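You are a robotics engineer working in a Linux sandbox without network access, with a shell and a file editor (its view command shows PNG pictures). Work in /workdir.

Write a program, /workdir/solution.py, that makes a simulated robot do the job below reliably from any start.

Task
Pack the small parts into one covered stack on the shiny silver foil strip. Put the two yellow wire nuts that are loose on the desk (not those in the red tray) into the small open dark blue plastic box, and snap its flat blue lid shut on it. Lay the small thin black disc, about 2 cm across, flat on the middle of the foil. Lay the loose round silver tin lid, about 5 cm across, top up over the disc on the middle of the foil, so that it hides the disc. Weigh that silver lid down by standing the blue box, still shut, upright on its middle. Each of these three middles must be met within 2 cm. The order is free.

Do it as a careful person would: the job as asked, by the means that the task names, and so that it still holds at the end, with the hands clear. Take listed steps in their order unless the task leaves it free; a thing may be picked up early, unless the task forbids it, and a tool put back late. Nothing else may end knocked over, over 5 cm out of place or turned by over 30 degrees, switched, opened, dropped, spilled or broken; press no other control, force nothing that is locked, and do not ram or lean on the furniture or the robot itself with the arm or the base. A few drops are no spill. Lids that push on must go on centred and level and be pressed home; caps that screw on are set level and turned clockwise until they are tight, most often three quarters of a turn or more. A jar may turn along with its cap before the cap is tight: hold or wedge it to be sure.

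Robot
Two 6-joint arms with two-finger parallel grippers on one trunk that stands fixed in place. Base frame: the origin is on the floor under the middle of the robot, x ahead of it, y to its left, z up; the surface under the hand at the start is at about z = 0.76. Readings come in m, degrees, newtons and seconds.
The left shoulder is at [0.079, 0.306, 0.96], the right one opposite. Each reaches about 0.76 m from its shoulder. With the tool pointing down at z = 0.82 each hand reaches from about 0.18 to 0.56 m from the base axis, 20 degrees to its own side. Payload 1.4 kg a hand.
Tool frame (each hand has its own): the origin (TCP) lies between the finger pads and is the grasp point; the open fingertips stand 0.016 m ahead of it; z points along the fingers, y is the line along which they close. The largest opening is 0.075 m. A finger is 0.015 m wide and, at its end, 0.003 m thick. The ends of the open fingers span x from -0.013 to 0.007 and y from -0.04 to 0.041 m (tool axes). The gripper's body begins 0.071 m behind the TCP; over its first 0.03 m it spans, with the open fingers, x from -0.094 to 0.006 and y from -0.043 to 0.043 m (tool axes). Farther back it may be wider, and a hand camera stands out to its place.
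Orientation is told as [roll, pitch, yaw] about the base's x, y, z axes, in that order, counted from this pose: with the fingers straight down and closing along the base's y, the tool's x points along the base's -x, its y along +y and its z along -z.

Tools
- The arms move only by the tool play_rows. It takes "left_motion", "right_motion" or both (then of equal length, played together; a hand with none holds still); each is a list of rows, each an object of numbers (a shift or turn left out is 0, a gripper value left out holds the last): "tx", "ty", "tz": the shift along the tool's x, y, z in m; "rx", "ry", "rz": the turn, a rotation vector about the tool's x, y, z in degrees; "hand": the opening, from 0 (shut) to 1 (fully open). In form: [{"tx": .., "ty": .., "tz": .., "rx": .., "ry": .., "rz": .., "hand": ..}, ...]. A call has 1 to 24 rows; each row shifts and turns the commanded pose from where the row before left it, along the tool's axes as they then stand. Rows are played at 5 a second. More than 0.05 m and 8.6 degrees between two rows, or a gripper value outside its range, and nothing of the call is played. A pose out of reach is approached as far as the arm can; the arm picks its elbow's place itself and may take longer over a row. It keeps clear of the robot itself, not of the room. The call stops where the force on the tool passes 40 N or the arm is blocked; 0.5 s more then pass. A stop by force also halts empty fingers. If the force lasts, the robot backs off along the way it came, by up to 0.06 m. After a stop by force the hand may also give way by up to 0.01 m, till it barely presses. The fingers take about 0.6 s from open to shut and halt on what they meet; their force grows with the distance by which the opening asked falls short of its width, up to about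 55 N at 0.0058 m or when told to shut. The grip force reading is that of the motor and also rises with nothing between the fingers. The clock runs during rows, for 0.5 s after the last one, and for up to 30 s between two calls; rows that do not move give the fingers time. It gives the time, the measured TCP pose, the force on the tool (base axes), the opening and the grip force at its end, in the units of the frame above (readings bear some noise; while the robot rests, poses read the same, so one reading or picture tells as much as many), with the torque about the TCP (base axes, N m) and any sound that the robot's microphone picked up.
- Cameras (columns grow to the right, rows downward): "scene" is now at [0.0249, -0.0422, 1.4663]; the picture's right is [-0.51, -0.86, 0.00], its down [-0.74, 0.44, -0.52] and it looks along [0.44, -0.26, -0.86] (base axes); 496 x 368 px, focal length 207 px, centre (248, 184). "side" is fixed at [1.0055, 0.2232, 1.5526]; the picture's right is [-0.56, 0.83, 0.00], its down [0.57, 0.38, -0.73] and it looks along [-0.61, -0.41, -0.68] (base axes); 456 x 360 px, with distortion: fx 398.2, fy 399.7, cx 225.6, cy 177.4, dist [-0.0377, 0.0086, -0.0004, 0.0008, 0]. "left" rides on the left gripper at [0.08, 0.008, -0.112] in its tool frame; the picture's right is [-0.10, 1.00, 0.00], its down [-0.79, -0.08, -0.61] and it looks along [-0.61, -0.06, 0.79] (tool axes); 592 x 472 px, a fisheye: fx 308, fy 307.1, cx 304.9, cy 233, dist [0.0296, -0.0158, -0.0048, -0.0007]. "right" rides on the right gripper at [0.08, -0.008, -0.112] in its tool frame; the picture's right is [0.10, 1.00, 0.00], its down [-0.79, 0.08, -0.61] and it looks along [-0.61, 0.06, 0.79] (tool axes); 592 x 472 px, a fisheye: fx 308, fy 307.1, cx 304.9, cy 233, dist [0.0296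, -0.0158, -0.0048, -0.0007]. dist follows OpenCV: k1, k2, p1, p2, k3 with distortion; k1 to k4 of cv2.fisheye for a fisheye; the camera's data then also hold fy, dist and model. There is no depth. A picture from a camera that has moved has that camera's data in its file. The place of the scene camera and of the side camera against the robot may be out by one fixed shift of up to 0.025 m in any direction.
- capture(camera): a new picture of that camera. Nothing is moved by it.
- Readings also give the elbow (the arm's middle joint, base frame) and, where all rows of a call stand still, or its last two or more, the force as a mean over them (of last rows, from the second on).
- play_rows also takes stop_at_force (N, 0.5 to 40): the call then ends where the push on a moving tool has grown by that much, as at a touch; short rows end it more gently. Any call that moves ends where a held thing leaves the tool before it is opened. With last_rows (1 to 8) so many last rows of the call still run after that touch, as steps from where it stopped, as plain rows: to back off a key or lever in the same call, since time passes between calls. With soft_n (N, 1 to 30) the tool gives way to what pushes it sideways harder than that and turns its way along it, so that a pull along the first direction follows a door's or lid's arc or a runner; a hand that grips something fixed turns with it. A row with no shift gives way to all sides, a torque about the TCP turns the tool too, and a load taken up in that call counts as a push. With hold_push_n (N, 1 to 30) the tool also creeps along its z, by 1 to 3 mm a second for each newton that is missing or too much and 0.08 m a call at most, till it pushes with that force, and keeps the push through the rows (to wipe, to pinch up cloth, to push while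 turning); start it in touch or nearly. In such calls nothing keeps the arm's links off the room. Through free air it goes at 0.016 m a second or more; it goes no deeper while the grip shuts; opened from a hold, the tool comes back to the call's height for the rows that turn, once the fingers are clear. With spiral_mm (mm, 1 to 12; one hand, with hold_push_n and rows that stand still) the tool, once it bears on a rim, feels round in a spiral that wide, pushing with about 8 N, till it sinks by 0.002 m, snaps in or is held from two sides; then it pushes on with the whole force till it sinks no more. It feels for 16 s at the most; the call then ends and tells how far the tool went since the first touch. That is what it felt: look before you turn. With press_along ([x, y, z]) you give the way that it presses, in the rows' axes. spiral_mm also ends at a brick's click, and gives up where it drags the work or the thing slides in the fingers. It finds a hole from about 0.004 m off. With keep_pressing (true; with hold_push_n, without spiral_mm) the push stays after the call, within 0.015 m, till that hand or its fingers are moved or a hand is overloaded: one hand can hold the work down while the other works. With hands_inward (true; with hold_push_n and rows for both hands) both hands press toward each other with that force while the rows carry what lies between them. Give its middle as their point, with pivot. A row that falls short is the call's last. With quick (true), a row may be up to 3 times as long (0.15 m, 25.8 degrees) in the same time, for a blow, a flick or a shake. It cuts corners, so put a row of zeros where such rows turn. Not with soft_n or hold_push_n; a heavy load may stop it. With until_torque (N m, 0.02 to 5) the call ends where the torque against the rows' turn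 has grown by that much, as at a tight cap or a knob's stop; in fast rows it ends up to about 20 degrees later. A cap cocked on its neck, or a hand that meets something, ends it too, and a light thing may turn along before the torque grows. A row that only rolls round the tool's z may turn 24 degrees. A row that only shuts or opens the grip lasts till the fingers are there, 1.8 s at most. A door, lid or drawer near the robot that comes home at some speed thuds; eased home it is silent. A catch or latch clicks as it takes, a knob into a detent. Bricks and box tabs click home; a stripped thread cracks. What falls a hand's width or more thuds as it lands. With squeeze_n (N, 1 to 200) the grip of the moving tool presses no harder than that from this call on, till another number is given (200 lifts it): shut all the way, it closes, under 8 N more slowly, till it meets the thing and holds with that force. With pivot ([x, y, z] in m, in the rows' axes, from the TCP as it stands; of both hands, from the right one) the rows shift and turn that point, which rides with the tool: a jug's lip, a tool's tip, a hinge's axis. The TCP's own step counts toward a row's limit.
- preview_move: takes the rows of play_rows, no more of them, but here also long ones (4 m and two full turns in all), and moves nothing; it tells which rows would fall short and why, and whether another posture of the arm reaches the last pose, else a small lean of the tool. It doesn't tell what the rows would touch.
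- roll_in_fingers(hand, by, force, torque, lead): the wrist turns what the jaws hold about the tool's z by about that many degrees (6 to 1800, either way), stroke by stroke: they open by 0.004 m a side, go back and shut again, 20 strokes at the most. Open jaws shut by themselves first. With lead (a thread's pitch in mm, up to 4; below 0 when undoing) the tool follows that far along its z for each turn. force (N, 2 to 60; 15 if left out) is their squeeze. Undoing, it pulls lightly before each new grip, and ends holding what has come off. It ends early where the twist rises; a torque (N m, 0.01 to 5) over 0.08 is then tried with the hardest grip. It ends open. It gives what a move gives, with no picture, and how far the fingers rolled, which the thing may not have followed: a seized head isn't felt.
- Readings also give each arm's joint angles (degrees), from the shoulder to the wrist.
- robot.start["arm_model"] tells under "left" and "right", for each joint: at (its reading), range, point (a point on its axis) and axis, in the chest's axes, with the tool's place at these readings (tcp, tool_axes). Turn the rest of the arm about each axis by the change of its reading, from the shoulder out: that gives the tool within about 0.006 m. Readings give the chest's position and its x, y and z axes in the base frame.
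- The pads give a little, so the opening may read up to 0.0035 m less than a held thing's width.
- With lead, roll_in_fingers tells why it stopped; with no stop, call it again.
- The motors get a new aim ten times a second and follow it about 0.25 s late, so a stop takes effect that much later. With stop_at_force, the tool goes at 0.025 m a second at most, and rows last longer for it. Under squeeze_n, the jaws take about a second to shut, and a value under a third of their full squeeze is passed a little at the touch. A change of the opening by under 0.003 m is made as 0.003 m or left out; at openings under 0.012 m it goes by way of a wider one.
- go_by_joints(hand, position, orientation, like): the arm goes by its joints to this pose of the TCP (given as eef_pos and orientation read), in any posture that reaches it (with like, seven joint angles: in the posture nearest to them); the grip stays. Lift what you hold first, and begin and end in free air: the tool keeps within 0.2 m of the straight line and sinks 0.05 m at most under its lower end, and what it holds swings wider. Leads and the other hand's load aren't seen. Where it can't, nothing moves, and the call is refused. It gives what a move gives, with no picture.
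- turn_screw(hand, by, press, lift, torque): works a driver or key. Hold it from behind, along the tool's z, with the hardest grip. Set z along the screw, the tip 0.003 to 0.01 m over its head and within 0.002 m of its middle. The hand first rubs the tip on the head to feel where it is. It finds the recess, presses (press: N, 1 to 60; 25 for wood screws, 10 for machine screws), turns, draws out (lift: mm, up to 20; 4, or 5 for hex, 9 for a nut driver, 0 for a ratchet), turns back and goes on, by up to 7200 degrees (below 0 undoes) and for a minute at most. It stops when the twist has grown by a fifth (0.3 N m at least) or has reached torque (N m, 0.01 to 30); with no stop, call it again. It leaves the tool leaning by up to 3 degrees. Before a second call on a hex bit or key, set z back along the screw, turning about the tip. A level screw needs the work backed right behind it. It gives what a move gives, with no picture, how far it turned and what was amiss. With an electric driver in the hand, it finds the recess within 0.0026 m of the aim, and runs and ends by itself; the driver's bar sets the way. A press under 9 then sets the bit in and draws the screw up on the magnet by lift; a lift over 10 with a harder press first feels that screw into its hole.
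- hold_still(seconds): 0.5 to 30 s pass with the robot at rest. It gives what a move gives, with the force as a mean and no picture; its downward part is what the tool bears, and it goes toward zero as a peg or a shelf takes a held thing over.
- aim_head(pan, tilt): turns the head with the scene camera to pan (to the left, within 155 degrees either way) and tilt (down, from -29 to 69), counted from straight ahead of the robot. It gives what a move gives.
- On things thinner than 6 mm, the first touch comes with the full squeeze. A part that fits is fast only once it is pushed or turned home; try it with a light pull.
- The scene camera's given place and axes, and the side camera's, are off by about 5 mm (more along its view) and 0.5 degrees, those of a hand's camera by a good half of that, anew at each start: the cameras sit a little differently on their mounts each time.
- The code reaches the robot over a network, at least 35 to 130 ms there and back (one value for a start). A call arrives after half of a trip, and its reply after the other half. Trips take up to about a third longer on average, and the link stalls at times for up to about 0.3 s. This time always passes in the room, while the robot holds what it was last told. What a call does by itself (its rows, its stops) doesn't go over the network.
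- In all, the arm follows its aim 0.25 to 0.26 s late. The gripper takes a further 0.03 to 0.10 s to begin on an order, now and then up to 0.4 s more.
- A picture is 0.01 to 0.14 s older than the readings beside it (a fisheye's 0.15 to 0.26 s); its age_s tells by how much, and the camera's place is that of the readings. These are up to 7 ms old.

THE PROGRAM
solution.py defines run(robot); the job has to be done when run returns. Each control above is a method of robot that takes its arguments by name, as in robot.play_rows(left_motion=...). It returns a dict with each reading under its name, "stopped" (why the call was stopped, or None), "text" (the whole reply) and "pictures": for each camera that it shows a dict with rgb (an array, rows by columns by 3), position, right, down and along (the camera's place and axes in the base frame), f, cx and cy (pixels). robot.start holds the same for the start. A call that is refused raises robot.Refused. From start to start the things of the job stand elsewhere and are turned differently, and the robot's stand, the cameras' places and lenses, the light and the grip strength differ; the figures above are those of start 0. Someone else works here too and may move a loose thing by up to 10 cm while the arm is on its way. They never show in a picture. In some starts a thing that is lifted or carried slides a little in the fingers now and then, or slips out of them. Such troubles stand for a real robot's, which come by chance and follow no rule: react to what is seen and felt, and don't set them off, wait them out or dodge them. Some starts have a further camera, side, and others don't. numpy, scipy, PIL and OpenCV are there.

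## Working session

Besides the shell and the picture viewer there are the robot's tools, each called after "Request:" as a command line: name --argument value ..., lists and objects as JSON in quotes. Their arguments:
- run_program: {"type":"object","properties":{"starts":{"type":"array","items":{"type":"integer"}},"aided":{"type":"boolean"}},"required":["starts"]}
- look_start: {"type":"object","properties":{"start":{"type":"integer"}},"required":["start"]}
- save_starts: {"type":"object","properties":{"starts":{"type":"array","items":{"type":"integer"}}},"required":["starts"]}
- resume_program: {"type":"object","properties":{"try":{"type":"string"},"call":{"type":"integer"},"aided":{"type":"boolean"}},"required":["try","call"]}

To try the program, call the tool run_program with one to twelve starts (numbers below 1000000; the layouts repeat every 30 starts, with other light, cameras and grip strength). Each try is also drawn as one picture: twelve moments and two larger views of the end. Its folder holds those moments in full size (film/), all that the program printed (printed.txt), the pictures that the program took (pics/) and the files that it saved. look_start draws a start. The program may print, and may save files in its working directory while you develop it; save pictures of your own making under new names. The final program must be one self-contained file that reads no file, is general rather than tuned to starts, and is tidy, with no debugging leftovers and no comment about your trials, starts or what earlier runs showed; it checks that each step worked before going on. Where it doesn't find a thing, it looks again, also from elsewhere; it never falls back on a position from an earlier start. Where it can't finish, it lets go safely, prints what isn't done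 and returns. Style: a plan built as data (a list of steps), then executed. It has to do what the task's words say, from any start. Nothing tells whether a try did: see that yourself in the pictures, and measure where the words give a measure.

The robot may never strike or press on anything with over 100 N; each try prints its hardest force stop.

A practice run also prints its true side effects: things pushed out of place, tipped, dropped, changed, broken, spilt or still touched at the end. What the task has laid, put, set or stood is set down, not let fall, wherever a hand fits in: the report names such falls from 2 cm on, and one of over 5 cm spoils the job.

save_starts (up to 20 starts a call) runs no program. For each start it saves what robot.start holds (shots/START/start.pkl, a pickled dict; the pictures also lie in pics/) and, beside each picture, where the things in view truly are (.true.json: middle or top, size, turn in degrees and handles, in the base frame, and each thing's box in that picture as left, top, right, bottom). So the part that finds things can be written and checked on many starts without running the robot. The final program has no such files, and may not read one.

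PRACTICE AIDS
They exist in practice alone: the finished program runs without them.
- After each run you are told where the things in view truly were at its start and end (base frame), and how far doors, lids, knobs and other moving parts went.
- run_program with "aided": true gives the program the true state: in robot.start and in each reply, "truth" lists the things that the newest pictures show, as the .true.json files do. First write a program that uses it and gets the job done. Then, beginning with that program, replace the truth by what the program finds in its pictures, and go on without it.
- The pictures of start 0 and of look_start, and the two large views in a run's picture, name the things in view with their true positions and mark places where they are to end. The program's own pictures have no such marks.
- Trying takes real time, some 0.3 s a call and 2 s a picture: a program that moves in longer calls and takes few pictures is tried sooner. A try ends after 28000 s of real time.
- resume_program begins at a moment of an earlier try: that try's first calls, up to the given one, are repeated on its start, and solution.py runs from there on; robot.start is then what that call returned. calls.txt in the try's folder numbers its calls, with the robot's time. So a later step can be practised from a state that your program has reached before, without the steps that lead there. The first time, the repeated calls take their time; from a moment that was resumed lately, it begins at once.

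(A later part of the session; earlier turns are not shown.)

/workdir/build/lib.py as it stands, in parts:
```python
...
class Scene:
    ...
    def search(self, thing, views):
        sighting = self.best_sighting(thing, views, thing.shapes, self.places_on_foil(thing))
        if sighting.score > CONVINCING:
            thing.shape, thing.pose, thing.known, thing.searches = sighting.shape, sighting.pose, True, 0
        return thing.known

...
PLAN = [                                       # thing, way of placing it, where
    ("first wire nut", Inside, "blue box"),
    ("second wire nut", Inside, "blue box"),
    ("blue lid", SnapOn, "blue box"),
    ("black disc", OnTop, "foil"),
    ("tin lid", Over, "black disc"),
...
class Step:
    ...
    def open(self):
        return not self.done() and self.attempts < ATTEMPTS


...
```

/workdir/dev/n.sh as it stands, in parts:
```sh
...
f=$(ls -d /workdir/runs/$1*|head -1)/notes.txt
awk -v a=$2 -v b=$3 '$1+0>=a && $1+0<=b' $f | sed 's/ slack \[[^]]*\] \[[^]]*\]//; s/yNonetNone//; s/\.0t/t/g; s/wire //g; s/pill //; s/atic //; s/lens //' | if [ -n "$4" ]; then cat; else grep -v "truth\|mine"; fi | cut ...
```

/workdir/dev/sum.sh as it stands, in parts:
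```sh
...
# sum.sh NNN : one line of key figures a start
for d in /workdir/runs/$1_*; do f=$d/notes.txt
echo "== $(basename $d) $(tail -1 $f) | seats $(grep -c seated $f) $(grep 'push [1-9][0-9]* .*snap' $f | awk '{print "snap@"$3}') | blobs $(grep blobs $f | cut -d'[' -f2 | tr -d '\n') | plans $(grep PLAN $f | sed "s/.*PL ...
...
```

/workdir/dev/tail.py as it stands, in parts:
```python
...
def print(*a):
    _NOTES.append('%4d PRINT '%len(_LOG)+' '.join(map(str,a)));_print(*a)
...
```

Request:
run_program --starts '[34,35,36,37,38,39]' --aided true

```text
start 34: the program ran to its end; ended at 635 s after 409 calls; force stops 0; side effects: none; picture: runs/024_start34/film.png
truly, at the start (base frame, m): yellow wire nut middle [0.334, 0.272, 0.769], turned 0.0 degrees; blue pill box middle [0.328, -0.079, 0.781], turned -90.0 degrees; yellow wire nut middle [0.383, 0.143, 0.769], turned 88.0 degrees; lens cap middle [0.374, -0.025, 0.763], turned -84.0 degrees; antistatic bag middle [0.234, -0.14, 0.767], its own corners [[0.213, -0.066, 0.761], [0.217, -0.214, 0.76], [0.254, -0.212, 0.771], [0.25, -0.067, 0.774]], 100% lying open; wide screw tin lid middle [0.22, -0.01, 0.765], turned -90.0 degrees; blue pill box lid middle [0.32, -0.18, 0.763], turned -90.0 degrees; screw bag middle [0.495, -0.111, 0.765], its own corners [[0.448, -0.125, 0.765], [0.509, -0.158, 0.764], [0.54, -0.099, 0.765], [0.481, -0.067, 0.766]], 100% lying open; white dimmer knob middle [0.542, -0.024, 0.814], turned to -0.0 degrees (shut 0.0, open 300.0); black patch cable middle [0.433, 0.291, 0.763]; white dimmer middle [0.542, -0.024, 0.793], turned -82.0 degrees; extension cord middle [0.51, -0.266, 0.766]; wide screw tin middle [0.357, 0.373, 0.779], turned 93.0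 degrees; loyalty card middle [0.474, 0.064, 0.76], turned -101.0 degrees; desk display middle [0.516, 0.245, 0.81], turned -34.0 degrees; long screwdriver middle [0.574, -0.17, 0.771], turned 67.0 degrees
truly, at the end (base frame, m): yellow wire nut middle [0.287, -0.118, 0.775], turned -164.0 degrees; blue pill box middle [0.268, -0.128, 0.788], turned -141.0 degrees; yellow wire nut middle [0.275, -0.127, 0.774], turned -22.0 degrees; lens cap middle [0.245, -0.159, 0.764], turned -61.0 degrees; antistatic bag middle [0.236, -0.147, 0.762], its own corners [[0.209, -0.075, 0.768], [0.22, -0.222, 0.764], [0.259, -0.219, 0.766], [0.249, -0.073, 0.767]], 100% lying open; wide screw tin lid middle [0.24, -0.156, 0.765], turned -77.0 degrees; narrow screw tin lid middle [0.25, 0.45, 0.793], turned -90.0 degrees; narrow screw tin middle [0.25, 0.45, 0.777], turned -90.0 degrees; wide screw tin middle [0.357, 0.373, 0.779], turned 93.0 degrees; black patch cable middle [0.433, 0.291, 0.763]; extension cord middle [0.47, -0.403, 0.764]; patch cable plug middle [0.441, 0.525, 0.763], turned 165.0 degrees; blue pill box lid middle [0.272, -0.124, 0.811], turned -143.0 degrees; desk display middle [0.516, 0.245, 0.81], turned -34.0 degrees; extension cord middle [0.51, -0.266, 0.766]; extension cord socket middle [0.542, -0.494, 0.772], turned 20.0 degrees
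truly, parts that move: white dimmer knob turns from 0 (shut) to 300 (open) degrees: -0 at the start, -0 to -0 on the way, -0 at the end; clamp strap slides from 2 (shut) to 0 (open) mm: 0.1 at the start, 0.1 to 0.1 on the way, 0.1 at the end; second plate screw turns from 1080 (shut) to 0 (open) degrees: 1080 at the start, 1080 to 1080 on the way, 1080 at the end; near clamp screw turns from 720 (shut) to 0 (open) degrees: 0 at the start, 0 to 0 on the way, 0 at the end; first plate screw turns from 1080 (shut) to 0 (open) degrees: 1080 at the start, 1080 to 1080 on the way, 1080 at the end
Setback: dropped
Setback: dropped
Setback: dropped
Setback: dropped
Setback: the blue box was not found
Setback: the blue box was not found
Not done: the blue box is not in its place

start 35: the program ran to its end; ended at 1012 s after 635 calls; force stops 3, the hardest at 42 N; side effects: none; picture: runs/024_start35/film.png
truly, at the start (base frame, m): yellow wire nut middle [0.523, 0.009, 0.769], turned -131.0 degrees; blue pill box middle [0.343, -0.1, 0.781], turned -135.0 degrees; yellow wire nut middle [0.33, -0.05, 0.769], turned -65.0 degrees; lens cap middle [0.393, -0.048, 0.763], turned 52.0 degrees; antistatic bag middle [0.208, -0.123, 0.767], its own corners [[0.245, -0.056, 0.761], [0.144, -0.163, 0.76], [0.171, -0.188, 0.771], [0.271, -0.083, 0.774]], 100% lying open; wide screw tin lid middle [0.29, -0.021, 0.765], turned -135.0 degrees; blue pill box lid middle [0.24, -0.212, 0.763], turned -135.0 degrees; screw bag middle [0.413, -0.287, 0.765], its own corners [[0.37, -0.264, 0.765], [0.389, -0.33, 0.764], [0.453, -0.31, 0.765], [0.434, -0.246, 0.766]], 100% lying open; white dimmer knob middle [0.508, -0.259, 0.814], turned to -0.0 degrees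 (shut 0.0, open 300.0); clamp strap middle [0.467, -0.313, 0.785], slid to 0.0001 (shut 0.002, open 0.0); extension cord middle [0.314, -0.408, 0.766]; white dimmer middle [0.508, -0.259, 0.793], turned -127.0 degrees; long screwdriver middle [0.428, -0.385, 0.771], turned 22.0 degrees; white metal box middle [0.503, -0.265, 0.78], turned -127.0 degrees; wire stripper middle [0.421, -0.422, 0.765], turned 23.0 degrees; wide screw tin middle [0.481, 0.259, 0.779], turned 23.0 degrees
truly, at the end (base frame, m): yellow wire nut middle [0.261, -0.11, 0.769], turned 71.0 degrees; blue pill box middle [0.261, -0.118, 0.781], turned 101.0 degrees; yellow wire nut middle [0.262, -0.121, 0.769], turned 48.0 degrees; lens cap middle [0.208, -0.116, 0.764], turned 57.0 degrees; antistatic bag middle [0.208, -0.129, 0.763], its own corners [[0.242, -0.061, 0.766], [0.146, -0.171, 0.765], [0.176, -0.196, 0.767], [0.262, -0.092, 0.773]], 100% lying open; wide screw tin lid middle [0.213, -0.122, 0.765], turned 157.0 degrees; extension cord middle [0.314, -0.408, 0.766]; long screwdriver middle [0.428, -0.385, 0.771], turned 22.0 degrees; extension cord middle [0.189, -0.476, 0.764]; wire stripper middle [0.421, -0.422, 0.765], turned 23.0 degrees; wire stripper handle middle [0.408, -0.449, 0.765], turned to 0.0 degrees (shut 0.0, open 18.0); spinner wheel middle [0.408, -0.501, 0.767], turned to -0.0 degrees (shut 0.0, open 360.0); fidget spinner middle [0.408, -0.501, 0.767], turned -31.0 degrees; screw bag middle [0.413, -0.287, 0.765], its own corners [[0.37, -0.264, 0.765], [0.389, -0.33, 0.764], [0.453, -0.31, 0.765], [0.434, -0.246, 0.766]], 100% lying open; blue wire spool middle [0.407, -0.551, 0.78], turned -135.0 degrees; cord label card middle [0.361, -0.564, 0.76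], its own corners [[0.361, -0.515, 0.76], [0.312, -0.558, 0.76], [0.36, -0.614, 0.76], [0.41, -0.57, 0.76]], 100% lying open
truly, parts that move: white dimmer knob turns from 0 (shut) to 300 (open) degrees: -0 at the start, -0 to -0 on the way, -0 at the end; clamp strap slides from 2 (shut) to 0 (open) mm: 0.1 at the start, 0.1 to 0.1 on the way, 0.1 at the end; wire stripper handle turns from 0 (shut) to 18 (open) degrees: 0 at the start, 0 to 0 on the way, 0 at the end; spinner wheel turns from 0 (shut) to 360 (open) degrees: -0 at the start, -0 to -0 on the way, -0 at the end; second plate screw turns from 1080 (shut) to 0 (open) degrees: 1080 at the start, 1080 to 1080 on the way, 1080 at the end; first plate screw turns from 1080 (shut) to 0 (open) degrees: 1080 at the start, 1080 to 1080 on the way, 1080 at the end; near clamp screw turns from 720 (shut) to 0 (open) degrees: 0 at the start, 0 to 0 on the way, 0 at the end; far clamp screw turns from 720 (shut) to 0 (open) degrees: 0 at the start, 0 to 0 on the way, 0 at the end
Setback: dropped
Setback: the blue lid was not found
Setback: the blue lid was not found
Setback: dropped
Setback: dropped
Setback: the right arm was stopped: stopped in row 2 (right hand): the force on the tool passed its limit at 42 N (the readings are from after the stop); the commanded pose is now the measured one
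Setback: the right arm was stopped: stopped in row 3 (right hand): the force on the tool passed its limit at 40 N (the readings are from after the stop); the commanded pose is now the measured one
Setback: the blue box has slipped out
Setback: the blue box is not where it was
Setback: the blue box was not found
Setback: the blue box was not found
Not done: the blue lid is not in its place
Not done: the blue box is not in its place

start 36: the program ran to its end; ended at 1054 s after 647 calls; force stops 0; side effects: blue box tipped; blue box was dropped, not set down; picture: runs/024_start36/film.png
truly, at the start (base frame, m): yellow wire nut middle [0.283, 0.163, 0.769], turned -50.0 degrees; blue pill box middle [0.334, 0.011, 0.781], turned -90.0 degrees; yellow wire nut middle [0.229, 0.144, 0.769], turned -94.0 degrees; lens cap middle [0.311, 0.203, 0.763], turned -92.0 degrees; antistatic bag middle [0.234, -0.09, 0.767], its own corners [[0.213, -0.016, 0.761], [0.217, -0.164, 0.76], [0.254, -0.162, 0.771], [0.25, -0.017, 0.774]], 100% lying open; wide screw tin lid middle [0.22, 0.04, 0.765], turned -90.0 degrees; blue pill box lid middle [0.32, -0.13, 0.763], turned -90.0 degrees; loyalty card middle [0.474, 0.114, 0.76], turned -101.0 degrees; black patch cable middle [0.433, 0.341, 0.763]; plastic vial middle [0.513, 0.208, 0.764], turned -86.0 degrees; wide screw tin middle [0.221, 0.418, 0.779], turned -53.0 degrees; desk display middle [0.516, 0.295, 0.81], turned -34.0 degrees; screw bag middle [0.495, -0.061, 0.765], its own corners [[0.448, -0.075, 0.765], [0.509, -0.108, 0.764], [0.54, -0.049, 0.765], [0.481, -0.017, 0.766]], 100% lying open; white dimmer knob middle [0.542, 0.026, 0.814], turned to -0.0 degrees (shut 0.0, open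 300.0); white dimmer middle [0.542, 0.026, 0.793], turned -82.0 degrees; patch cable plug middle [0.561, 0.221, 0.763], turned 86.0 degrees
truly, at the end (base frame, m): yellow wire nut middle [0.43, 0.035, 0.765], turned 50.0 degrees; blue pill box middle [0.355, 0.006, 0.775], turned -83.0 degrees; yellow wire nut middle [0.448, 0.024, 0.765], turned 91.0 degrees; lens cap middle [0.233, -0.09, 0.764], turned -105.0 degrees; antistatic bag middle [0.233, -0.094, 0.762], its own corners [[0.208, -0.021, 0.765], [0.215, -0.168, 0.764], [0.253, -0.166, 0.767], [0.247, -0.02, 0.766]], 100% lying open; wide screw tin lid middle [0.231, -0.091, 0.765], turned -75.0 degrees; wide screw tin middle [0.221, 0.418, 0.779], turned -53.0 degrees; narrow screw tin lid middle [0.25, 0.5, 0.793], turned -90.0 degrees; narrow screw tin middle [0.25, 0.5, 0.777], turned -90.0 degrees; black patch cable middle [0.433, 0.341, 0.763]; extension cord middle [0.47, -0.353, 0.764]; patch cable plug middle [0.441, 0.575, 0.763], turned 165.0 degrees; desk display middle [0.516, 0.295, 0.81], turned -34.0 degrees; extension cord socket middle [0.542, -0.444, 0.772], turned 20.0 degrees; string light bundle middle [0.496, -0.612, 0.782], turned -78.0 degrees; extension cord middle [0.51, -0.216, 0.766]
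truly, parts that move: white dimmer knob turns from 0 (shut) to 300 (open) degrees: -0 at the start, -0 to -0 on the way, -0 at the end; clamp strap slides from 2 (shut) to 0 (open) mm: 0.1 at the start, 0.1 to 0.1 on the way, 0.1 at the end; near clamp screw turns from 720 (shut) to 0 (open) degrees: 0 at the start, 0 to 0 on the way, 0 at the end; first plate screw turns from 1080 (shut) to 0 (open) degrees: 1080 at the start, 1080 to 1080 on the way, 1080 at the end; second plate screw turns from 1080 (shut) to 0 (open) degrees: 1080 at the start, 1080 to 1080 on the way, 1080 at the end; far clamp screw turns from 720 (shut) to 0 (open) degrees: 0 at the start, 0 to 0 on the way, 0 at the end
Setback: dropped
Setback: dropped
Setback: the blue lid is not where it was
Setback: the blue lid is not where it was
Setback: the blue lid was not found
Setback: the blue lid was not found
Setback: dropped
Setback: dropped
Setback: the blue box was not found
Setback: the blue box was not found
Not done: the blue lid is not in its place
Not done: the blue box is not in its place

start 37: the program ran to its end; ended at 1311 s after 770 calls; force stops 1, the hardest at 40 N; side effects: blue box tipped; wide tin/cap was dropped, not set down; wide screw tin lid was let fall 5 cm into its place; picture: runs/024_start37/film.png
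truly, at the start (base frame, m): yellow wire nut middle [0.438, 0.01, 0.769], turned 149.0 degrees; blue pill box middle [0.313, -0.163, 0.781], turned -135.0 degrees; yellow wire nut middle [0.366, -0.088, 0.769], turned 156.0 degrees; lens cap middle [0.484, -0.129, 0.763], turned -153.0 degrees; antistatic bag middle [0.208, -0.194, 0.767], its own corners [[0.245, -0.126, 0.761], [0.144, -0.234, 0.76], [0.171, -0.259, 0.771], [0.271, -0.153, 0.774]], 100% lying open; wide screw tin lid middle [0.29, -0.092, 0.765], turned -135.0 degrees; blue pill box lid middle [0.24, -0.283, 0.763], turned -135.0 degrees; screw bag middle [0.413, -0.358, 0.765], its own corners [[0.37, -0.335, 0.765], [0.389, -0.401, 0.764], [0.453, -0.381, 0.765], [0.434, -0.316, 0.766]], 100% lying open; mounting screw middle [0.413, -0.36, 0.763], turned -32.0 degrees; white dimmer knob middle [0.508, -0.33, 0.814], turned to -0.0 degrees (shut 0.0, open 300.0); clamp strap middle [0.467, -0.383, 0.785], slid to 0.0001 (shut 0.002, open 0.0); white dimmer middle [0.508, -0.33, 0.793], turned -127.0 degrees; extension cord middle [0.314, -0.479, 0.766]; white metal box middle [0.503, -0.336, 0.78], turned -127.0 degrees; long screwdriver middle [0.427, -0.456, 0.771], turned 22.0 degrees; loyalty card middle [0.522, -0.219, 0.76], turned -146.0 degrees
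truly, at the end (base frame, m): yellow wire nut middle [0.329, -0.04, 0.765], turned 131.0 degrees; blue pill box middle [0.224, -0.111, 0.791], turned 71.0 degrees; yellow wire nut middle [0.378, -0.099, 0.765], turned 127.0 degrees; lens cap middle [0.22, -0.177, 0.765], turned -45.0 degrees; antistatic bag middle [0.217, -0.183, 0.764], its own corners [[0.245, -0.124, 0.76], [0.156, -0.222, 0.774], [0.187, -0.247, 0.773], [0.264, -0.151, 0.761]], 90% lying open; wide screw tin lid middle [0.225, -0.113, 0.765], turned 121.0 degrees; extension cord middle [0.314, -0.479, 0.766]; long screwdriver middle [0.427, -0.456, 0.771], turned 22.0 degrees; screw bag middle [0.413, -0.358, 0.765], its own corners [[0.37, -0.335, 0.765], [0.389, -0.401, 0.764], [0.453, -0.381, 0.765], [0.434, -0.316, 0.766]], 100% lying open; extension cord middle [0.189, -0.547, 0.764]; wire stripper middle [0.421, -0.493, 0.765], turned 23.0 degrees; wire stripper handle middle [0.408, -0.52, 0.765], turned to 0.0 degrees (shut 0.0, open 18.0); clamp strap middle [0.467, -0.383, 0.785], slid to 0.0001 (shut 0.002, open 0.0); white dimmer knob middle [0.508, -0.33, 0.814], turned to -0.0 degrees (shut 0.0, open 300.0); spinner wheel middle [0.408, -0.572, 0.767], turned to -0.0 degrees (shut 0.0, open 360.0); fidget spinner middle [0.408, -0.572, 0.767], turned -31.0 degrees
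truly, parts that move: white dimmer knob turns from 0 (shut) to 300 (open) degrees: -0 at the start, -0 to -0 on the way, -0 at the end; clamp strap slides from 2 (shut) to 0 (open) mm: 0.1 at the start, 0.1 to 0.1 on the way, 0.1 at the end; wire stripper handle turns from 0 (shut) to 18 (open) degrees: 0 at the start, 0 to 0 on the way, 0 at the end; near clamp screw turns from 720 (shut) to 0 (open) degrees: 0 at the start, 0 to 0 on the way, 0 at the end; second plate screw turns from 1080 (shut) to 0 (open) degrees: 1080 at the start, 1080 to 1080 on the way, 1080 at the end; first plate screw turns from 1080 (shut) to 0 (open) degrees: 1080 at the start, 1080 to 1080 on the way, 1080 at the end; far clamp screw turns from 720 (shut) to 0 (open) degrees: 0 at the start, 0 to 0 on the way, 0 at the end; spinner wheel turns from 0 (shut) to 360 (open) degrees: -0 at the start, -0 to -0 on the way, -0 at the end
Setback: dropped
Setback: dropped
Setback: the second wire nut is not where it was
Setback: the second wire nut is not where it was
Setback: the second wire nut is not where it was
Setback: the second wire nut is not where it was
Setback: the second wire nut is not where it was
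Setback: the second wire nut is not where it was
Setback: the second wire nut is not where it was
Setback: the second wire nut is not where it was
Setback: the second wire nut is not where it was
Setback: dropped
Setback: the blue lid was not found
Setback: the blue lid was not found
Setback: the black disc has moved
Setback: dropped
Setback: the right arm was stopped: stopped in row 5 (right hand): the force on the tool passed its limit at 40 N (the readings are from after the stop); the commanded pose is now the measured one
Setback: the right arm was stopped: stopped in row 6 (right hand): the held thing left the tool; the commanded pose is now the measured one
Setback: dropped
Setback: the fingers missed the tin lid
Setback: dropped
Not done: the second wire nut is not in its place
Not done: the blue lid is not in its place
Not done: the tin lid is not in its place

start 38: the program ran to its end; ended at 528 s after 385 calls; force stops 0; side effects: none; picture: runs/024_start38/film.png
truly, at the start (base frame, m): yellow wire nut middle [0.381, -0.057, 0.769], turned -165.0 degrees; blue pill box middle [0.328, -0.161, 0.781], turned -135.0 degrees; yellow wire nut middle [0.32, -0.098, 0.769], turned -132.0 degrees; lens cap middle [0.357, 0.124, 0.763], turned 65.0 degrees; antistatic bag middle [0.208, -0.123, 0.767], its own corners [[0.245, -0.056, 0.761], [0.144, -0.163, 0.76], [0.171, -0.188, 0.771], [0.271, -0.083, 0.774]], 100% lying open; wide screw tin lid middle [0.29, -0.021, 0.765], turned -135.0 degrees; screw bag middle [0.413, -0.287, 0.765], its own corners [[0.37, -0.264, 0.765], [0.389, -0.33, 0.764], [0.453, -0.31, 0.765], [0.434, -0.246, 0.766]], 100% lying open; blue pill box lid middle [0.24, -0.212, 0.763], turned -135.0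 degrees; clamp strap middle [0.467, -0.313, 0.785], slid to 0.0001 (shut 0.002, open 0.0); white dimmer knob middle [0.508, -0.259, 0.814], turned to -0.0 degrees (shut 0.0, open 300.0); long screwdriver middle [0.428, -0.385, 0.771], turned 22.0 degrees; extension cord middle [0.314, -0.408, 0.766]; white dimmer middle [0.508, -0.259, 0.793], turned -127.0 degrees; wire stripper middle [0.421, -0.422, 0.765], turned 23.0 degrees; white metal box middle [0.503, -0.265, 0.78], turned -127.0 degrees; wire stripper handle middle [0.408, -0.449, 0.765], turned to 0.0 degrees (shut 0.0, open 18.0)
truly, at the end (base frame, m): blue pill box middle [0.207, -0.122, 0.792], turned 166.0 degrees; lens cap middle [0.208, -0.113, 0.764], turned 9.0 degrees; antistatic bag middle [0.21, -0.124, 0.762], its own corners [[0.248, -0.058, 0.767], [0.142, -0.159, 0.764], [0.169, -0.187, 0.766], [0.275, -0.086, 0.767]], 100% lying open; wide screw tin lid middle [0.207, -0.123, 0.766], turned -88.0 degrees; extension cord middle [0.314, -0.408, 0.766]; long screwdriver middle [0.428, -0.385, 0.771], turned 22.0 degrees; extension cord middle [0.189, -0.476, 0.764]; wire stripper middle [0.421, -0.422, 0.765], turned 23.0 degrees; wire stripper handle middle [0.408, -0.449, 0.765], turned to 0.0 degrees (shut 0.0, open 18.0); spinner wheel middle [0.408, -0.501, 0.767], turned to -0.0 degrees (shut 0.0, open 360.0); fidget spinner middle [0.408, -0.501, 0.767], turned -31.0 degrees; screw bag middle [0.413, -0.287, 0.765], its own corners [[0.37, -0.264, 0.765], [0.389, -0.33, 0.764], [0.453, -0.31, 0.765], [0.434, -0.246, 0.766]], 100% lying open; blue wire spool middle [0.407, -0.551, 0.78], turned -135.0 degrees; cord label card middle [0.361, -0.564, 0.76], its own corners [[0.361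, -0.515, 0.76], [0.312, -0.558, 0.76], [0.36, -0.614, 0.76], [0.41, -0.57, 0.76]], 100% lying open; extension cord socket middle [0.176, -0.591, 0.772], turned -25.0 degrees; white dimmer knob middle [0.508, -0.259, 0.814], turned to -0.0 degrees (shut 0.0, open 300.0)
truly, parts that move: clamp strap slides from 2 (shut) to 0 (open) mm: 0.1 at the start, 0.1 to 0.1 on the way, 0.1 at the end; white dimmer knob turns from 0 (shut) to 300 (open) degrees: -0 at the start, -0 to -0 on the way, -0 at the end; wire stripper handle turns from 0 (shut) to 18 (open) degrees: 0 at the start, 0 to 0 on the way, 0 at the end; spinner wheel turns from 0 (shut) to 360 (open) degrees: -0 at the start, -0 to -0 on the way, -0 at the end; second plate screw turns from 1080 (shut) to 0 (open) degrees: 1080 at the start, 1080 to 1080 on the way, 1080 at the end; first plate screw turns from 1080 (shut) to 0 (open) degrees: 1080 at the start, 1080 to 1080 on the way, 1080 at the end; near clamp screw turns from 720 (shut) to 0 (open) degrees: 0 at the start, 0 to 0 on the way, 0 at the end; far clamp screw turns from 720 (shut) to 0 (open) degrees: 0 at the start, 0 to 0 on the way, 0 at the end
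Setback: dropped
Setback: dropped
Setback: dropped
Setback: the black disc is not where it was
Setback: dropped

start 39: the program ran to its end; ended at 1185 s after 747 calls; force stops 0; side effects: lens cap tipped; blue box was dropped, not set down; picture: runs/024_start39/film.png
truly, at the start (base frame, m): yellow wire nut middle [0.301, 0.054, 0.769], turned 164.0 degrees; blue pill box middle [0.368, 0.01, 0.781], turned -90.0 degrees; yellow wire nut middle [0.294, 0.121, 0.769], turned 6.0 degrees; lens cap middle [0.252, 0.139, 0.763], turned -76.0 degrees; antistatic bag middle [0.234, -0.09, 0.767], its own corners [[0.213, -0.016, 0.761], [0.217, -0.164, 0.76], [0.254, -0.162, 0.771], [0.25, -0.017, 0.774]], 100% lying open; wide screw tin lid middle [0.22, 0.04, 0.765], turned -90.0 degrees; blue pill box lid middle [0.32, -0.13, 0.763], turned -90.0 degrees; loyalty card middle [0.474, 0.114, 0.76], turned -101.0 degrees; plastic vial middle [0.513, 0.209, 0.764], turned -86.0 degrees; black patch cable middle [0.433, 0.341, 0.763]; screw bag middle [0.495, -0.061, 0.765], its own corners [[0.448, -0.075, 0.765], [0.509, -0.108, 0.764], [0.54, -0.049, 0.765], [0.481, -0.017, 0.766]], 100% lying open; white dimmer knob middle [0.542, 0.026, 0.814], turned to -0.0 degrees (shut 0.0, open 300.0); desk display middle [0.516, 0.295, 0.81], turned -34.0 degrees; white dimmer middle [0.542, 0.026, 0.793], turned -82.0 degrees; white metal box middle [0.543, 0.018, 0.78], turned -82.0 degrees; patch cable plug middle [0.561, 0.221, 0.763], turned 86.0 degrees
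truly, at the end (base frame, m): yellow wire nut middle [0.265, -0.12, 0.775], turned 42.0 degrees; blue pill box middle [0.285, -0.113, 0.788], turned -148.0 degrees; yellow wire nut middle [0.274, -0.125, 0.771], turned 0.0 degrees; lens cap middle [0.237, -0.089, 0.771], turned -31.0 degrees; antistatic bag middle [0.234, -0.087, 0.764], its own corners [[0.215, -0.012, 0.767], [0.212, -0.16, 0.767], [0.251, -0.16, 0.766], [0.254, -0.015, 0.766]], 100% lying open; wide screw tin lid middle [0.321, -0.098, 0.765], turned -111.0 degrees; narrow screw tin lid middle [0.25, 0.5, 0.793], turned -90.0 degrees; narrow screw tin middle [0.25, 0.5, 0.777], turned -90.0 degrees; wide screw tin middle [0.332, 0.479, 0.779], turned 82.0 degrees; black patch cable middle [0.433, 0.341, 0.763]; extension cord middle [0.47, -0.353, 0.764]; patch cable plug middle [0.441, 0.575, 0.763], turned 165.0 degrees; desk display middle [0.516, 0.295, 0.81], turned -34.0 degrees; blue pill box lid middle [0.28, -0.116, 0.811], turned -147.0 degrees; extension cord socket middle [0.542, -0.443, 0.772], turned 20.0 degrees; string light bundle middle [0.496, -0.612, 0.782], turned -78.0 degrees
truly, parts that move: white dimmer knob turns from 0 (shut) to 300 (open) degrees: -0 at the start, -0 to -0 on the way, -0 at the end; clamp strap slides from 2 (shut) to 0 (open) mm: 0.1 at the start, 0.1 to 0.1 on the way, 0.1 at the end; near clamp screw turns from 720 (shut) to 0 (open) degrees: 0 at the start, 0 to 0 on the way, 0 at the end; second plate screw turns from 1080 (shut) to 0 (open) degrees: 1080 at the start, 1080 to 1080 on the way, 1080 at the end; first plate screw turns from 1080 (shut) to 0 (open) degrees: 1080 at the start, 1080 to 1080 on the way, 1080 at the end; far clamp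 screw turns from 720 (shut) to 0 (open) degrees: 0 at the start, 0 to 0 on the way, 0 at the end
Setback: dropped
Setback: dropped
Setback: dropped
Setback: dropped
Setback: the black disc is not where it was
Setback: the black disc was not found
Setback: the black disc was not found
Setback: the black disc was not found
Setback: dropped
Setback: the blue box was not found
Setback: the blue box was not found
Not done: the black disc is not in its place
Not done: the tin lid is not in its place
Not done: the blue box is not in its place
```

```bash
cd /workdir && cat > dev/drops.py <<'E'
"""drops.py NNN: for each drop, where the thing truly landed and what followed"""
import sys,glob,re
N={'first':'wire nut','second':'wire nut','blue lid':' box lid','black':'lens cap','tin':' tin lid','blue box':'pill box'}
for d in sorted(glob.glob(f'/workdir/runs/{sys.argv[1]}_*')):
    try: L=open(d+'/notes.txt').read().split('\n')
    except: continue
    print('==',d[-11:],L[-2].strip())
    for i,l in enumerate(L):
        if ' DROP ' in l or '!! play_rows stopped' in l and 'left the tool' in l:
            nm=next((v for k,v in N.items() if 'DROP '+k in l),None)
            t=next((x for x in L[i:] if 'truth' in x and (nm is None or nm+'[' in x)),'')
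            it=re.findall(r'(.{8})(\[[^]]*\])y([-0-9.A-Za-z]*)t([0-9A-Za-z]*)',t)
            base={'wire nut':'pill box',' box lid':'pill box','lens cap':'atic bag',' tin lid':'lens cap','pill box':' tin lid'}.get(nm)
            s=' '.join(f'{a.strip()}{b}y{c.replace(".0","")}t{e}' for a,b,c,e in it if nm is None or a in(nm,base))
            nx=next((x for x in L[i:] if ' search ' in x or 'blobs' in x),'')
            print(l[:50].strip(),'|',s.replace('yNonetNone',''),'|',nx.strip()[:70])
E
python3 dev/drops.py 024
```

```text
== 024_start34 409 real 945 cpu 65
86 DROP first wire nut [325 -71 824][-95 0] | wire nut[334 272 769]y0t0 pill box[328 -79 781]y-90t0 wire nut[331 -98 769]y125t96 | 94 blobs [162]
107 DROP second wire nut [312 -106 824][-120 0] | wire nut[322 -70 773]y-98t0 pill box[328 -79 781]y-90t0 wire nut[331 -98 769]y122t96 | 115 blobs [162 109]
179 DROP tin lid [231 -139 798][45 -0] | lens cap[245 -157 764]y-63t0 tin lid[249 -148 765]y-39t1 | 192 search tin lid 3 True ('[248 -149 761]', False)
234 DROP blue box [246 -151 819][19 -0] | pill box[268 -128 788]y-141t14 tin lid[240 -156 765]y-77t1 | 247 search blue box 3 False False
== 024_start35 635 real 1447 cpu 104
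139 DROP blue lid [386 -106 815][1 -0] | pill box[342 -100 781]y-134t0 box lid[379 -119 776]y-150t90 | 152 search blue lid 3 False False
347 DROP tin lid [240 -113 821][15 -0] | lens cap[209 -123 765]y52t6 tin lid[253 -86 765]y-157t1 | 360 search tin lid 3 True ('[255 -84 761]', False)
404 DROP blue box [243 -117 841][15 0] | pill box[269 -111 781]y104t1 tin lid[214 -126 765]y159t0 | 416 search blue box 3 True ('[272 -109 760]', False)
430 !! play_rows stopped in row 3 (right hand): t | wire nut[261 -110 769]y71t96 pill box[261 -118 781]y101t0 wire nut[262 -121 769]y48t96 lens cap[208 -116 764]y57t1 atic bag[208 -129 763] tin lid[213 -122 765]y157t0 box lid[379 -119 776]y-150t90 | 448 search blue box 3 True ('[264 -116 760]', False)
== 024_start36 647 real 1344 cpu 110
107 DROP second wire nut [227 61 791][-60 0] | wire nut[333 27 773]y-107t0 pill box[334 11 781]y-90t0 wire nut[227 105 769]y-100t0 | 121 search second wire nut 3 True ('[227 106 760]', False)
166 DROP blue lid [309 26 814][122 -0] | pill box[334 11 781]y-90t0 box lid[304 5 776]y-90t90 | 179 search blue lid 3 False False
399 DROP black disc [247 -96 821][-47 0] | lens cap[253 -100 764]y-118t5 atic bag[235 -90 764] | 413 search black disc 3 True ('[253 -98 760]', False)
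472 DROP blue box [285 -36 846][27 -0] | pill box[355 6 775]y-83t90 tin lid[231 -91 765]y-75t0 | 484 search blue box 3 False False
== 024_start37 770 real 1760 cpu 146
82 DROP first wire nut [441 -3 780][-50 0] | wire nut[436 8 769]y149t0 pill box[313 -163 781]y-135t0 wire nut[366 -88 769]y156t0 | 96 search first wire nut 3 True ('[437 13 760]', False)
138 DROP second wire nut [326 -150 823][46 0] | wire nut[303 -167 769]y148t96 pill box[313 -164 781]y-135t0 wire nut[378 -99 765]y127t96 | 144 blobs [177]
352 DROP blue lid [301 -108 815][106 -0] | pill box[313 -164 781]y-135t0 box lid[306 -125 792]y-99t38 | 365 search blue lid 3 False False
547 DROP black disc [213 -182 821][53 0] | lens cap[207 -181 764]y-116t2 atic bag[209 -195 764] | 561 search black disc 3 True ('[211 -179 760]', False)
613 !! play_rows stopped in row 6 (right hand): t | wire nut[303 -167 769]y148t96 pill box[313 -164 781]y-135t0 wire nut[378 -99 765]y127t96 lens cap[210 -195 764]y-93t4 atic bag[205 -189 765] tin lid[276 -80 765]y-138t0 box lid[295 -118 768]y-131t19 | 625 search tin lid 3 True ('[278 -77 760]', False)
638 DROP tin lid [258 -146 822][43 -0] | lens cap[209 -196 764]y-94t3 tin lid[255 -132 768]y175t7 | 651 search tin lid 3 True ('[258 -129 761]', False)
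723 DROP blue box [226 -114 845][45 2] | pill box[322 -45 781]y33t180 tin lid[225 -114 765]y122t1 | 736 search blue box 3 True ('[321 -43 760]', False)
== 024_start38 385 real 807 cpu 55
81 DROP first wire nut [364 -131 814][44 0] | wire nut[369 -50 765]y177t96 pill box[384 -115 781]y-138t0 wire nut[320 -98 769]y-132t0 | 94 search first wire nut 3 True ('[367 -58 760]', True)
137 DROP second wire nut [396 -111 824][41 0] | wire nut[398 -110 769]y142t96 pill box[384 -115 781]y-138t0 wire nut[333 -47 765]y-63t96 | 143 blobs [187]
249 DROP tin lid [205 -126 797][15 0] | lens cap[263 -136 763]y-6t0 tin lid[274 -127 769]y-138t8 | 263 search tin lid 3 True ('[272 -133 760]', False)
347 DROP blue box [344 -156 793][22 -0] | pill box[367 -134 781]y-149t0 tin lid[208 -123 765]y-88t0 | 361 search blue box 3 True ('[363 -142 760]', False)
== 024_start39 747 real 1695 cpu 150
81 DROP first wire nut [266 76 790][-40 0] | wire nut[301 54 769]y164t0 pill box[368 10 781]y-90t0 wire nut[280 97 769]y3t0 | 95 search first wire nut 3 True ('[280 99 760]', False)
167 DROP blue lid [365 18 814][94 -0] | pill box[368 10 781]y-90t0 box lid[355 32 805]y-76t0 | 180 search blue lid 3 False False
295 DROP black disc [257 34 789][-39 -0] | lens cap[255 77 763]y-72t0 atic bag[234 -90 767] | 309 search black disc 3 True ('[256 79 760]', False)
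349 DROP tin lid [236 -89 799][90 -12] | lens cap[237 -87 771]y-12t90 tin lid[234 -54 765]y-45t1 | 362 search tin lid 3 True ('[235 -53 761]', False)
571 DROP blue box [317 -96 843][-139 -0] | pill box[285 -113 788]y-148t14 tin lid[321 -98 765]y-111t0 | 585 search blue box 3 False False
```

```bash
cd /workdir && cat > dev/slides.py <<'E'
import sys,glob,re,numpy as np
N={'first':('wire nut',9-10),'second':('wire nut',9-10),'blue lid':(' box lid',3),'black':('lens cap',3-1),'tin':(' tin lid',5-1.5),'blue box':('pill box',21-24)}
for r in sys.argv[1:]:
  for d in sorted(glob.glob(f'/workdir/runs/{r}_*')):
    try: L=open(d+'/notes.txt').read().split('\n')
    except: continue
    cur=None;out=[]
    for i,l in enumerate(L):
        if ' PLAN ' in l: cur=next(v for k,v in N.items() if 'PLAN '+k in l)
        if 'left the tool' in l and '!!' in l: out.append('SLIP:'+cur[0].strip())
        if ' look ' in l and i+2<len(L) and 'hold [' in L[i+2]:
            a=np.array(re.search(r'\[([^]]*)\]\[([^]]*)\]',l).group(1).split(),float)
            it=[(np.array(b.split(),float),t) for n,b,t in re.findall(r'(.{8})\[([^]]*)\]y[-0-9.A-Za-z]*t([0-9A-Za-z]*)',L[i+1]) if n==cur[0]]
            if not it: continue
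            p,t=min(it,key=lambda x:np.linalg.norm(x[0]-a))
            dz=p[2]-a[2]-cur[1];lean=re.search(r'\]\[([^]]*)\]',l).group(1).split()[1]
            out.append(f'{cur[0].split()[0][:4]}:{dz:+.0f}/t{t}'+('' if lean in('0','-0') else f'(l{lean})'))
    print(d[-11:],' '.join(out))
E
python3 dev/slides.py 019 020 021 022 023 | cut -c1-200
```

```text
/019_start0 wire:-1/t12 wire:+1/t1 box:-2/t1 lens:+2/t0 tin:+2/t0 pill:+1/t0
/019_start1 wire:+3/t1 wire:-2/t0 box:-3/t0 lens:+1/t0(l-12) tin:-0/t1 pill:+0/t0
/019_start3 wire:+7/t13(l12) wire:+3/t12(l12) box:+0/t1 lens:+2/t0 tin:-0/t0(l-12) pill:+3/t0
/019_start5 wire:-3/t24 wire:+2/t12(l12) box:-1/t0 lens:+2/t0 tin:+2/t0 pill:+0/t0
020_start11 wire:+0/t1 wire:+1/t12 box:-2/t0 lens:+0/t0 tin:+4/t0 pill:+2/t0
020_start12 wire:-4/t12 wire:+4/t24(l24) lens:+3/t0 tin:-2/t0(l-12)
020_start13 wire:+1/t1 wire:-6/t1 wire:-2/t0
/020_start2 wire:+3/t1 wire:+2/t12(l12) box:+3/t0 lens:+2/t0 tin:-0/t0 pill:+0/t0
/020_start4 wire:+8/t1 wire:+1/t12(l12) box:-2/t0 lens:+1/t0 tin:-2/t0(l-12) pill:+1/t0
/020_start6 wire:+2/t1 wire:+1/t12(l12) box:-3/t1 SLIP:box lid box:+3/t0 box:+5/t0 box:+0/t0 box:+2/t0 box:+2/t0 lens:+2/t1 SLIP:tin lid SLIP:tin lid SLIP:tin lid tin:-2/t0 pill:+0/t0
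/020_start7 wire:+5/t12(l12) wire:+2/t12(l12) box:+0/t0 lens:+0/t0 tin:+2/t1 pill:+3/t0
/020_start8 wire:-3/t3 wire:-1/t2 wire:-2/t3 wire:-1/t2 wire:-1/t1 wire:+0/t1 box:-2/t0 lens:-4/t0 tin:+2/t0 pill:+0/t0
/020_start9 wire:+2/t1 wire:+0/t1 box:+0/t0 lens:+2/t0 tin:+2/t1 pill:+2/t1
021_start12 wire:-2/t12 wire:-3/t24 box:+1/t0 lens:+1/t0 tin:+0/t0(l-12) pill:+1/t0
021_start13 wire:+2/t1 wire:+1/t1 box:-4/t0 lens:+1/t0 tin:+0/t0 pill:+2/t0
021_start14 wire:-3/t1 wire:+0/t0 box:+0/t0 lens:+3/t0 tin:-4/t0(l-12) pill:+2/t0
021_start15 wire:+0/t1 wire:+4/t1 box:-1/t0 lens:+1/t1 tin:+2/t0 pill:+0/t0
021_start17 wire:-3/t36 wire:+1/t1 box:-1/t0 lens:+1/t1 tin:+0/t0 pill:+2/t0
021_start19 wire:+1/t1 wire:+2/t12 box:-1/t0 lens:+0/t0 tin:+2/t0 pill:-3/t24(l24)
021_start21 wire:+0/t0 wire:+3/t1 box:+0/t0 lens:+2/t0 tin:+2/t0 pill:+0/t1
022_start10 wire:-1/t1 wire:+1/t0 box:+0/t0 lens:+1/t0 tin:+0/t0(l-12) pill:+1/t0
022_start16 wire:+1/t0 wire:+5/t1 box:+1/t0 lens:+3/t0 tin:+2/t0 pill:+0/t0
022_start18 wire:+2/t2 wire:+0/t12 box:-2/t0 lens:+0/t0 tin:+2/t1 lens:-2/t1 tin:-2/t1 pill:+1/t24(l24)
022_start20 wire:+2/t1 wire:+1/t0 box:-2/t1 lens:+2/t0 tin:-0/t0(l-12) pill:-4/t0
022_start22 wire:-1/t1 wire:-1/t1 box:-1/t0 lens:+2/t0 tin:+2/t0 pill:+2/t0
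022_start23 wire:+3/t0 wire:+1/t1 box:+1/t0 lens:+0/t1 tin:-0/t0(l-12) pill:+4/t0
022_start24 wire:+3/t1 wire:-2/t0 box:+1/t0 lens:+1/t1 tin:+0/t0 pill:+2/t0
022_start25 wire:-1/t1 wire:-1/t12 box:-2/t1 lens:+1/t0 tin:-0/t0(l-12) pill:+4/t0
023_start26 wire:+3/t1 wire:+0/t1 box:-1/t0 lens:+1/t1 tin:+2/t0 pill:+2/t0
023_start27 wire:+0/t12 wire:+1/t0 box:-2/t0 lens:+2/t1 tin:+2/t0 pill:+2/t0
023_start28 wire:+4/t1 wire:+2/t1 box:-1/t0 lens:+0/t0(l12) tin:+2/t0 pill:+1/t0
023_start29 wire:+0/t24 wire:+0/t12 box:+2/t0 lens:+2/t0 tin:+2/t0 pill:+0/t0
023_start30 wire:-4/t12 wire:+2/t1 box:+0/t0 lens:+3/t1 tin:+2/t0 pill:+0/t0
023_start31 wire:+4/t1 wire:-1/t1 box:+0/t0 lens:+1/t0(l-12) tin:+0/t0 pill:+1/t0
023_start32 wire:+4/t1 wire:+4/t1 box:-1/t0 lens:-1/t0 tin:+2/t0 pill:-1/t0
023_start33 wire:-2/t2 wire:-1/t12 box:-2/t0 lens:+0/t0 tin:+2/t0(l-12) pill:+3/t0
```

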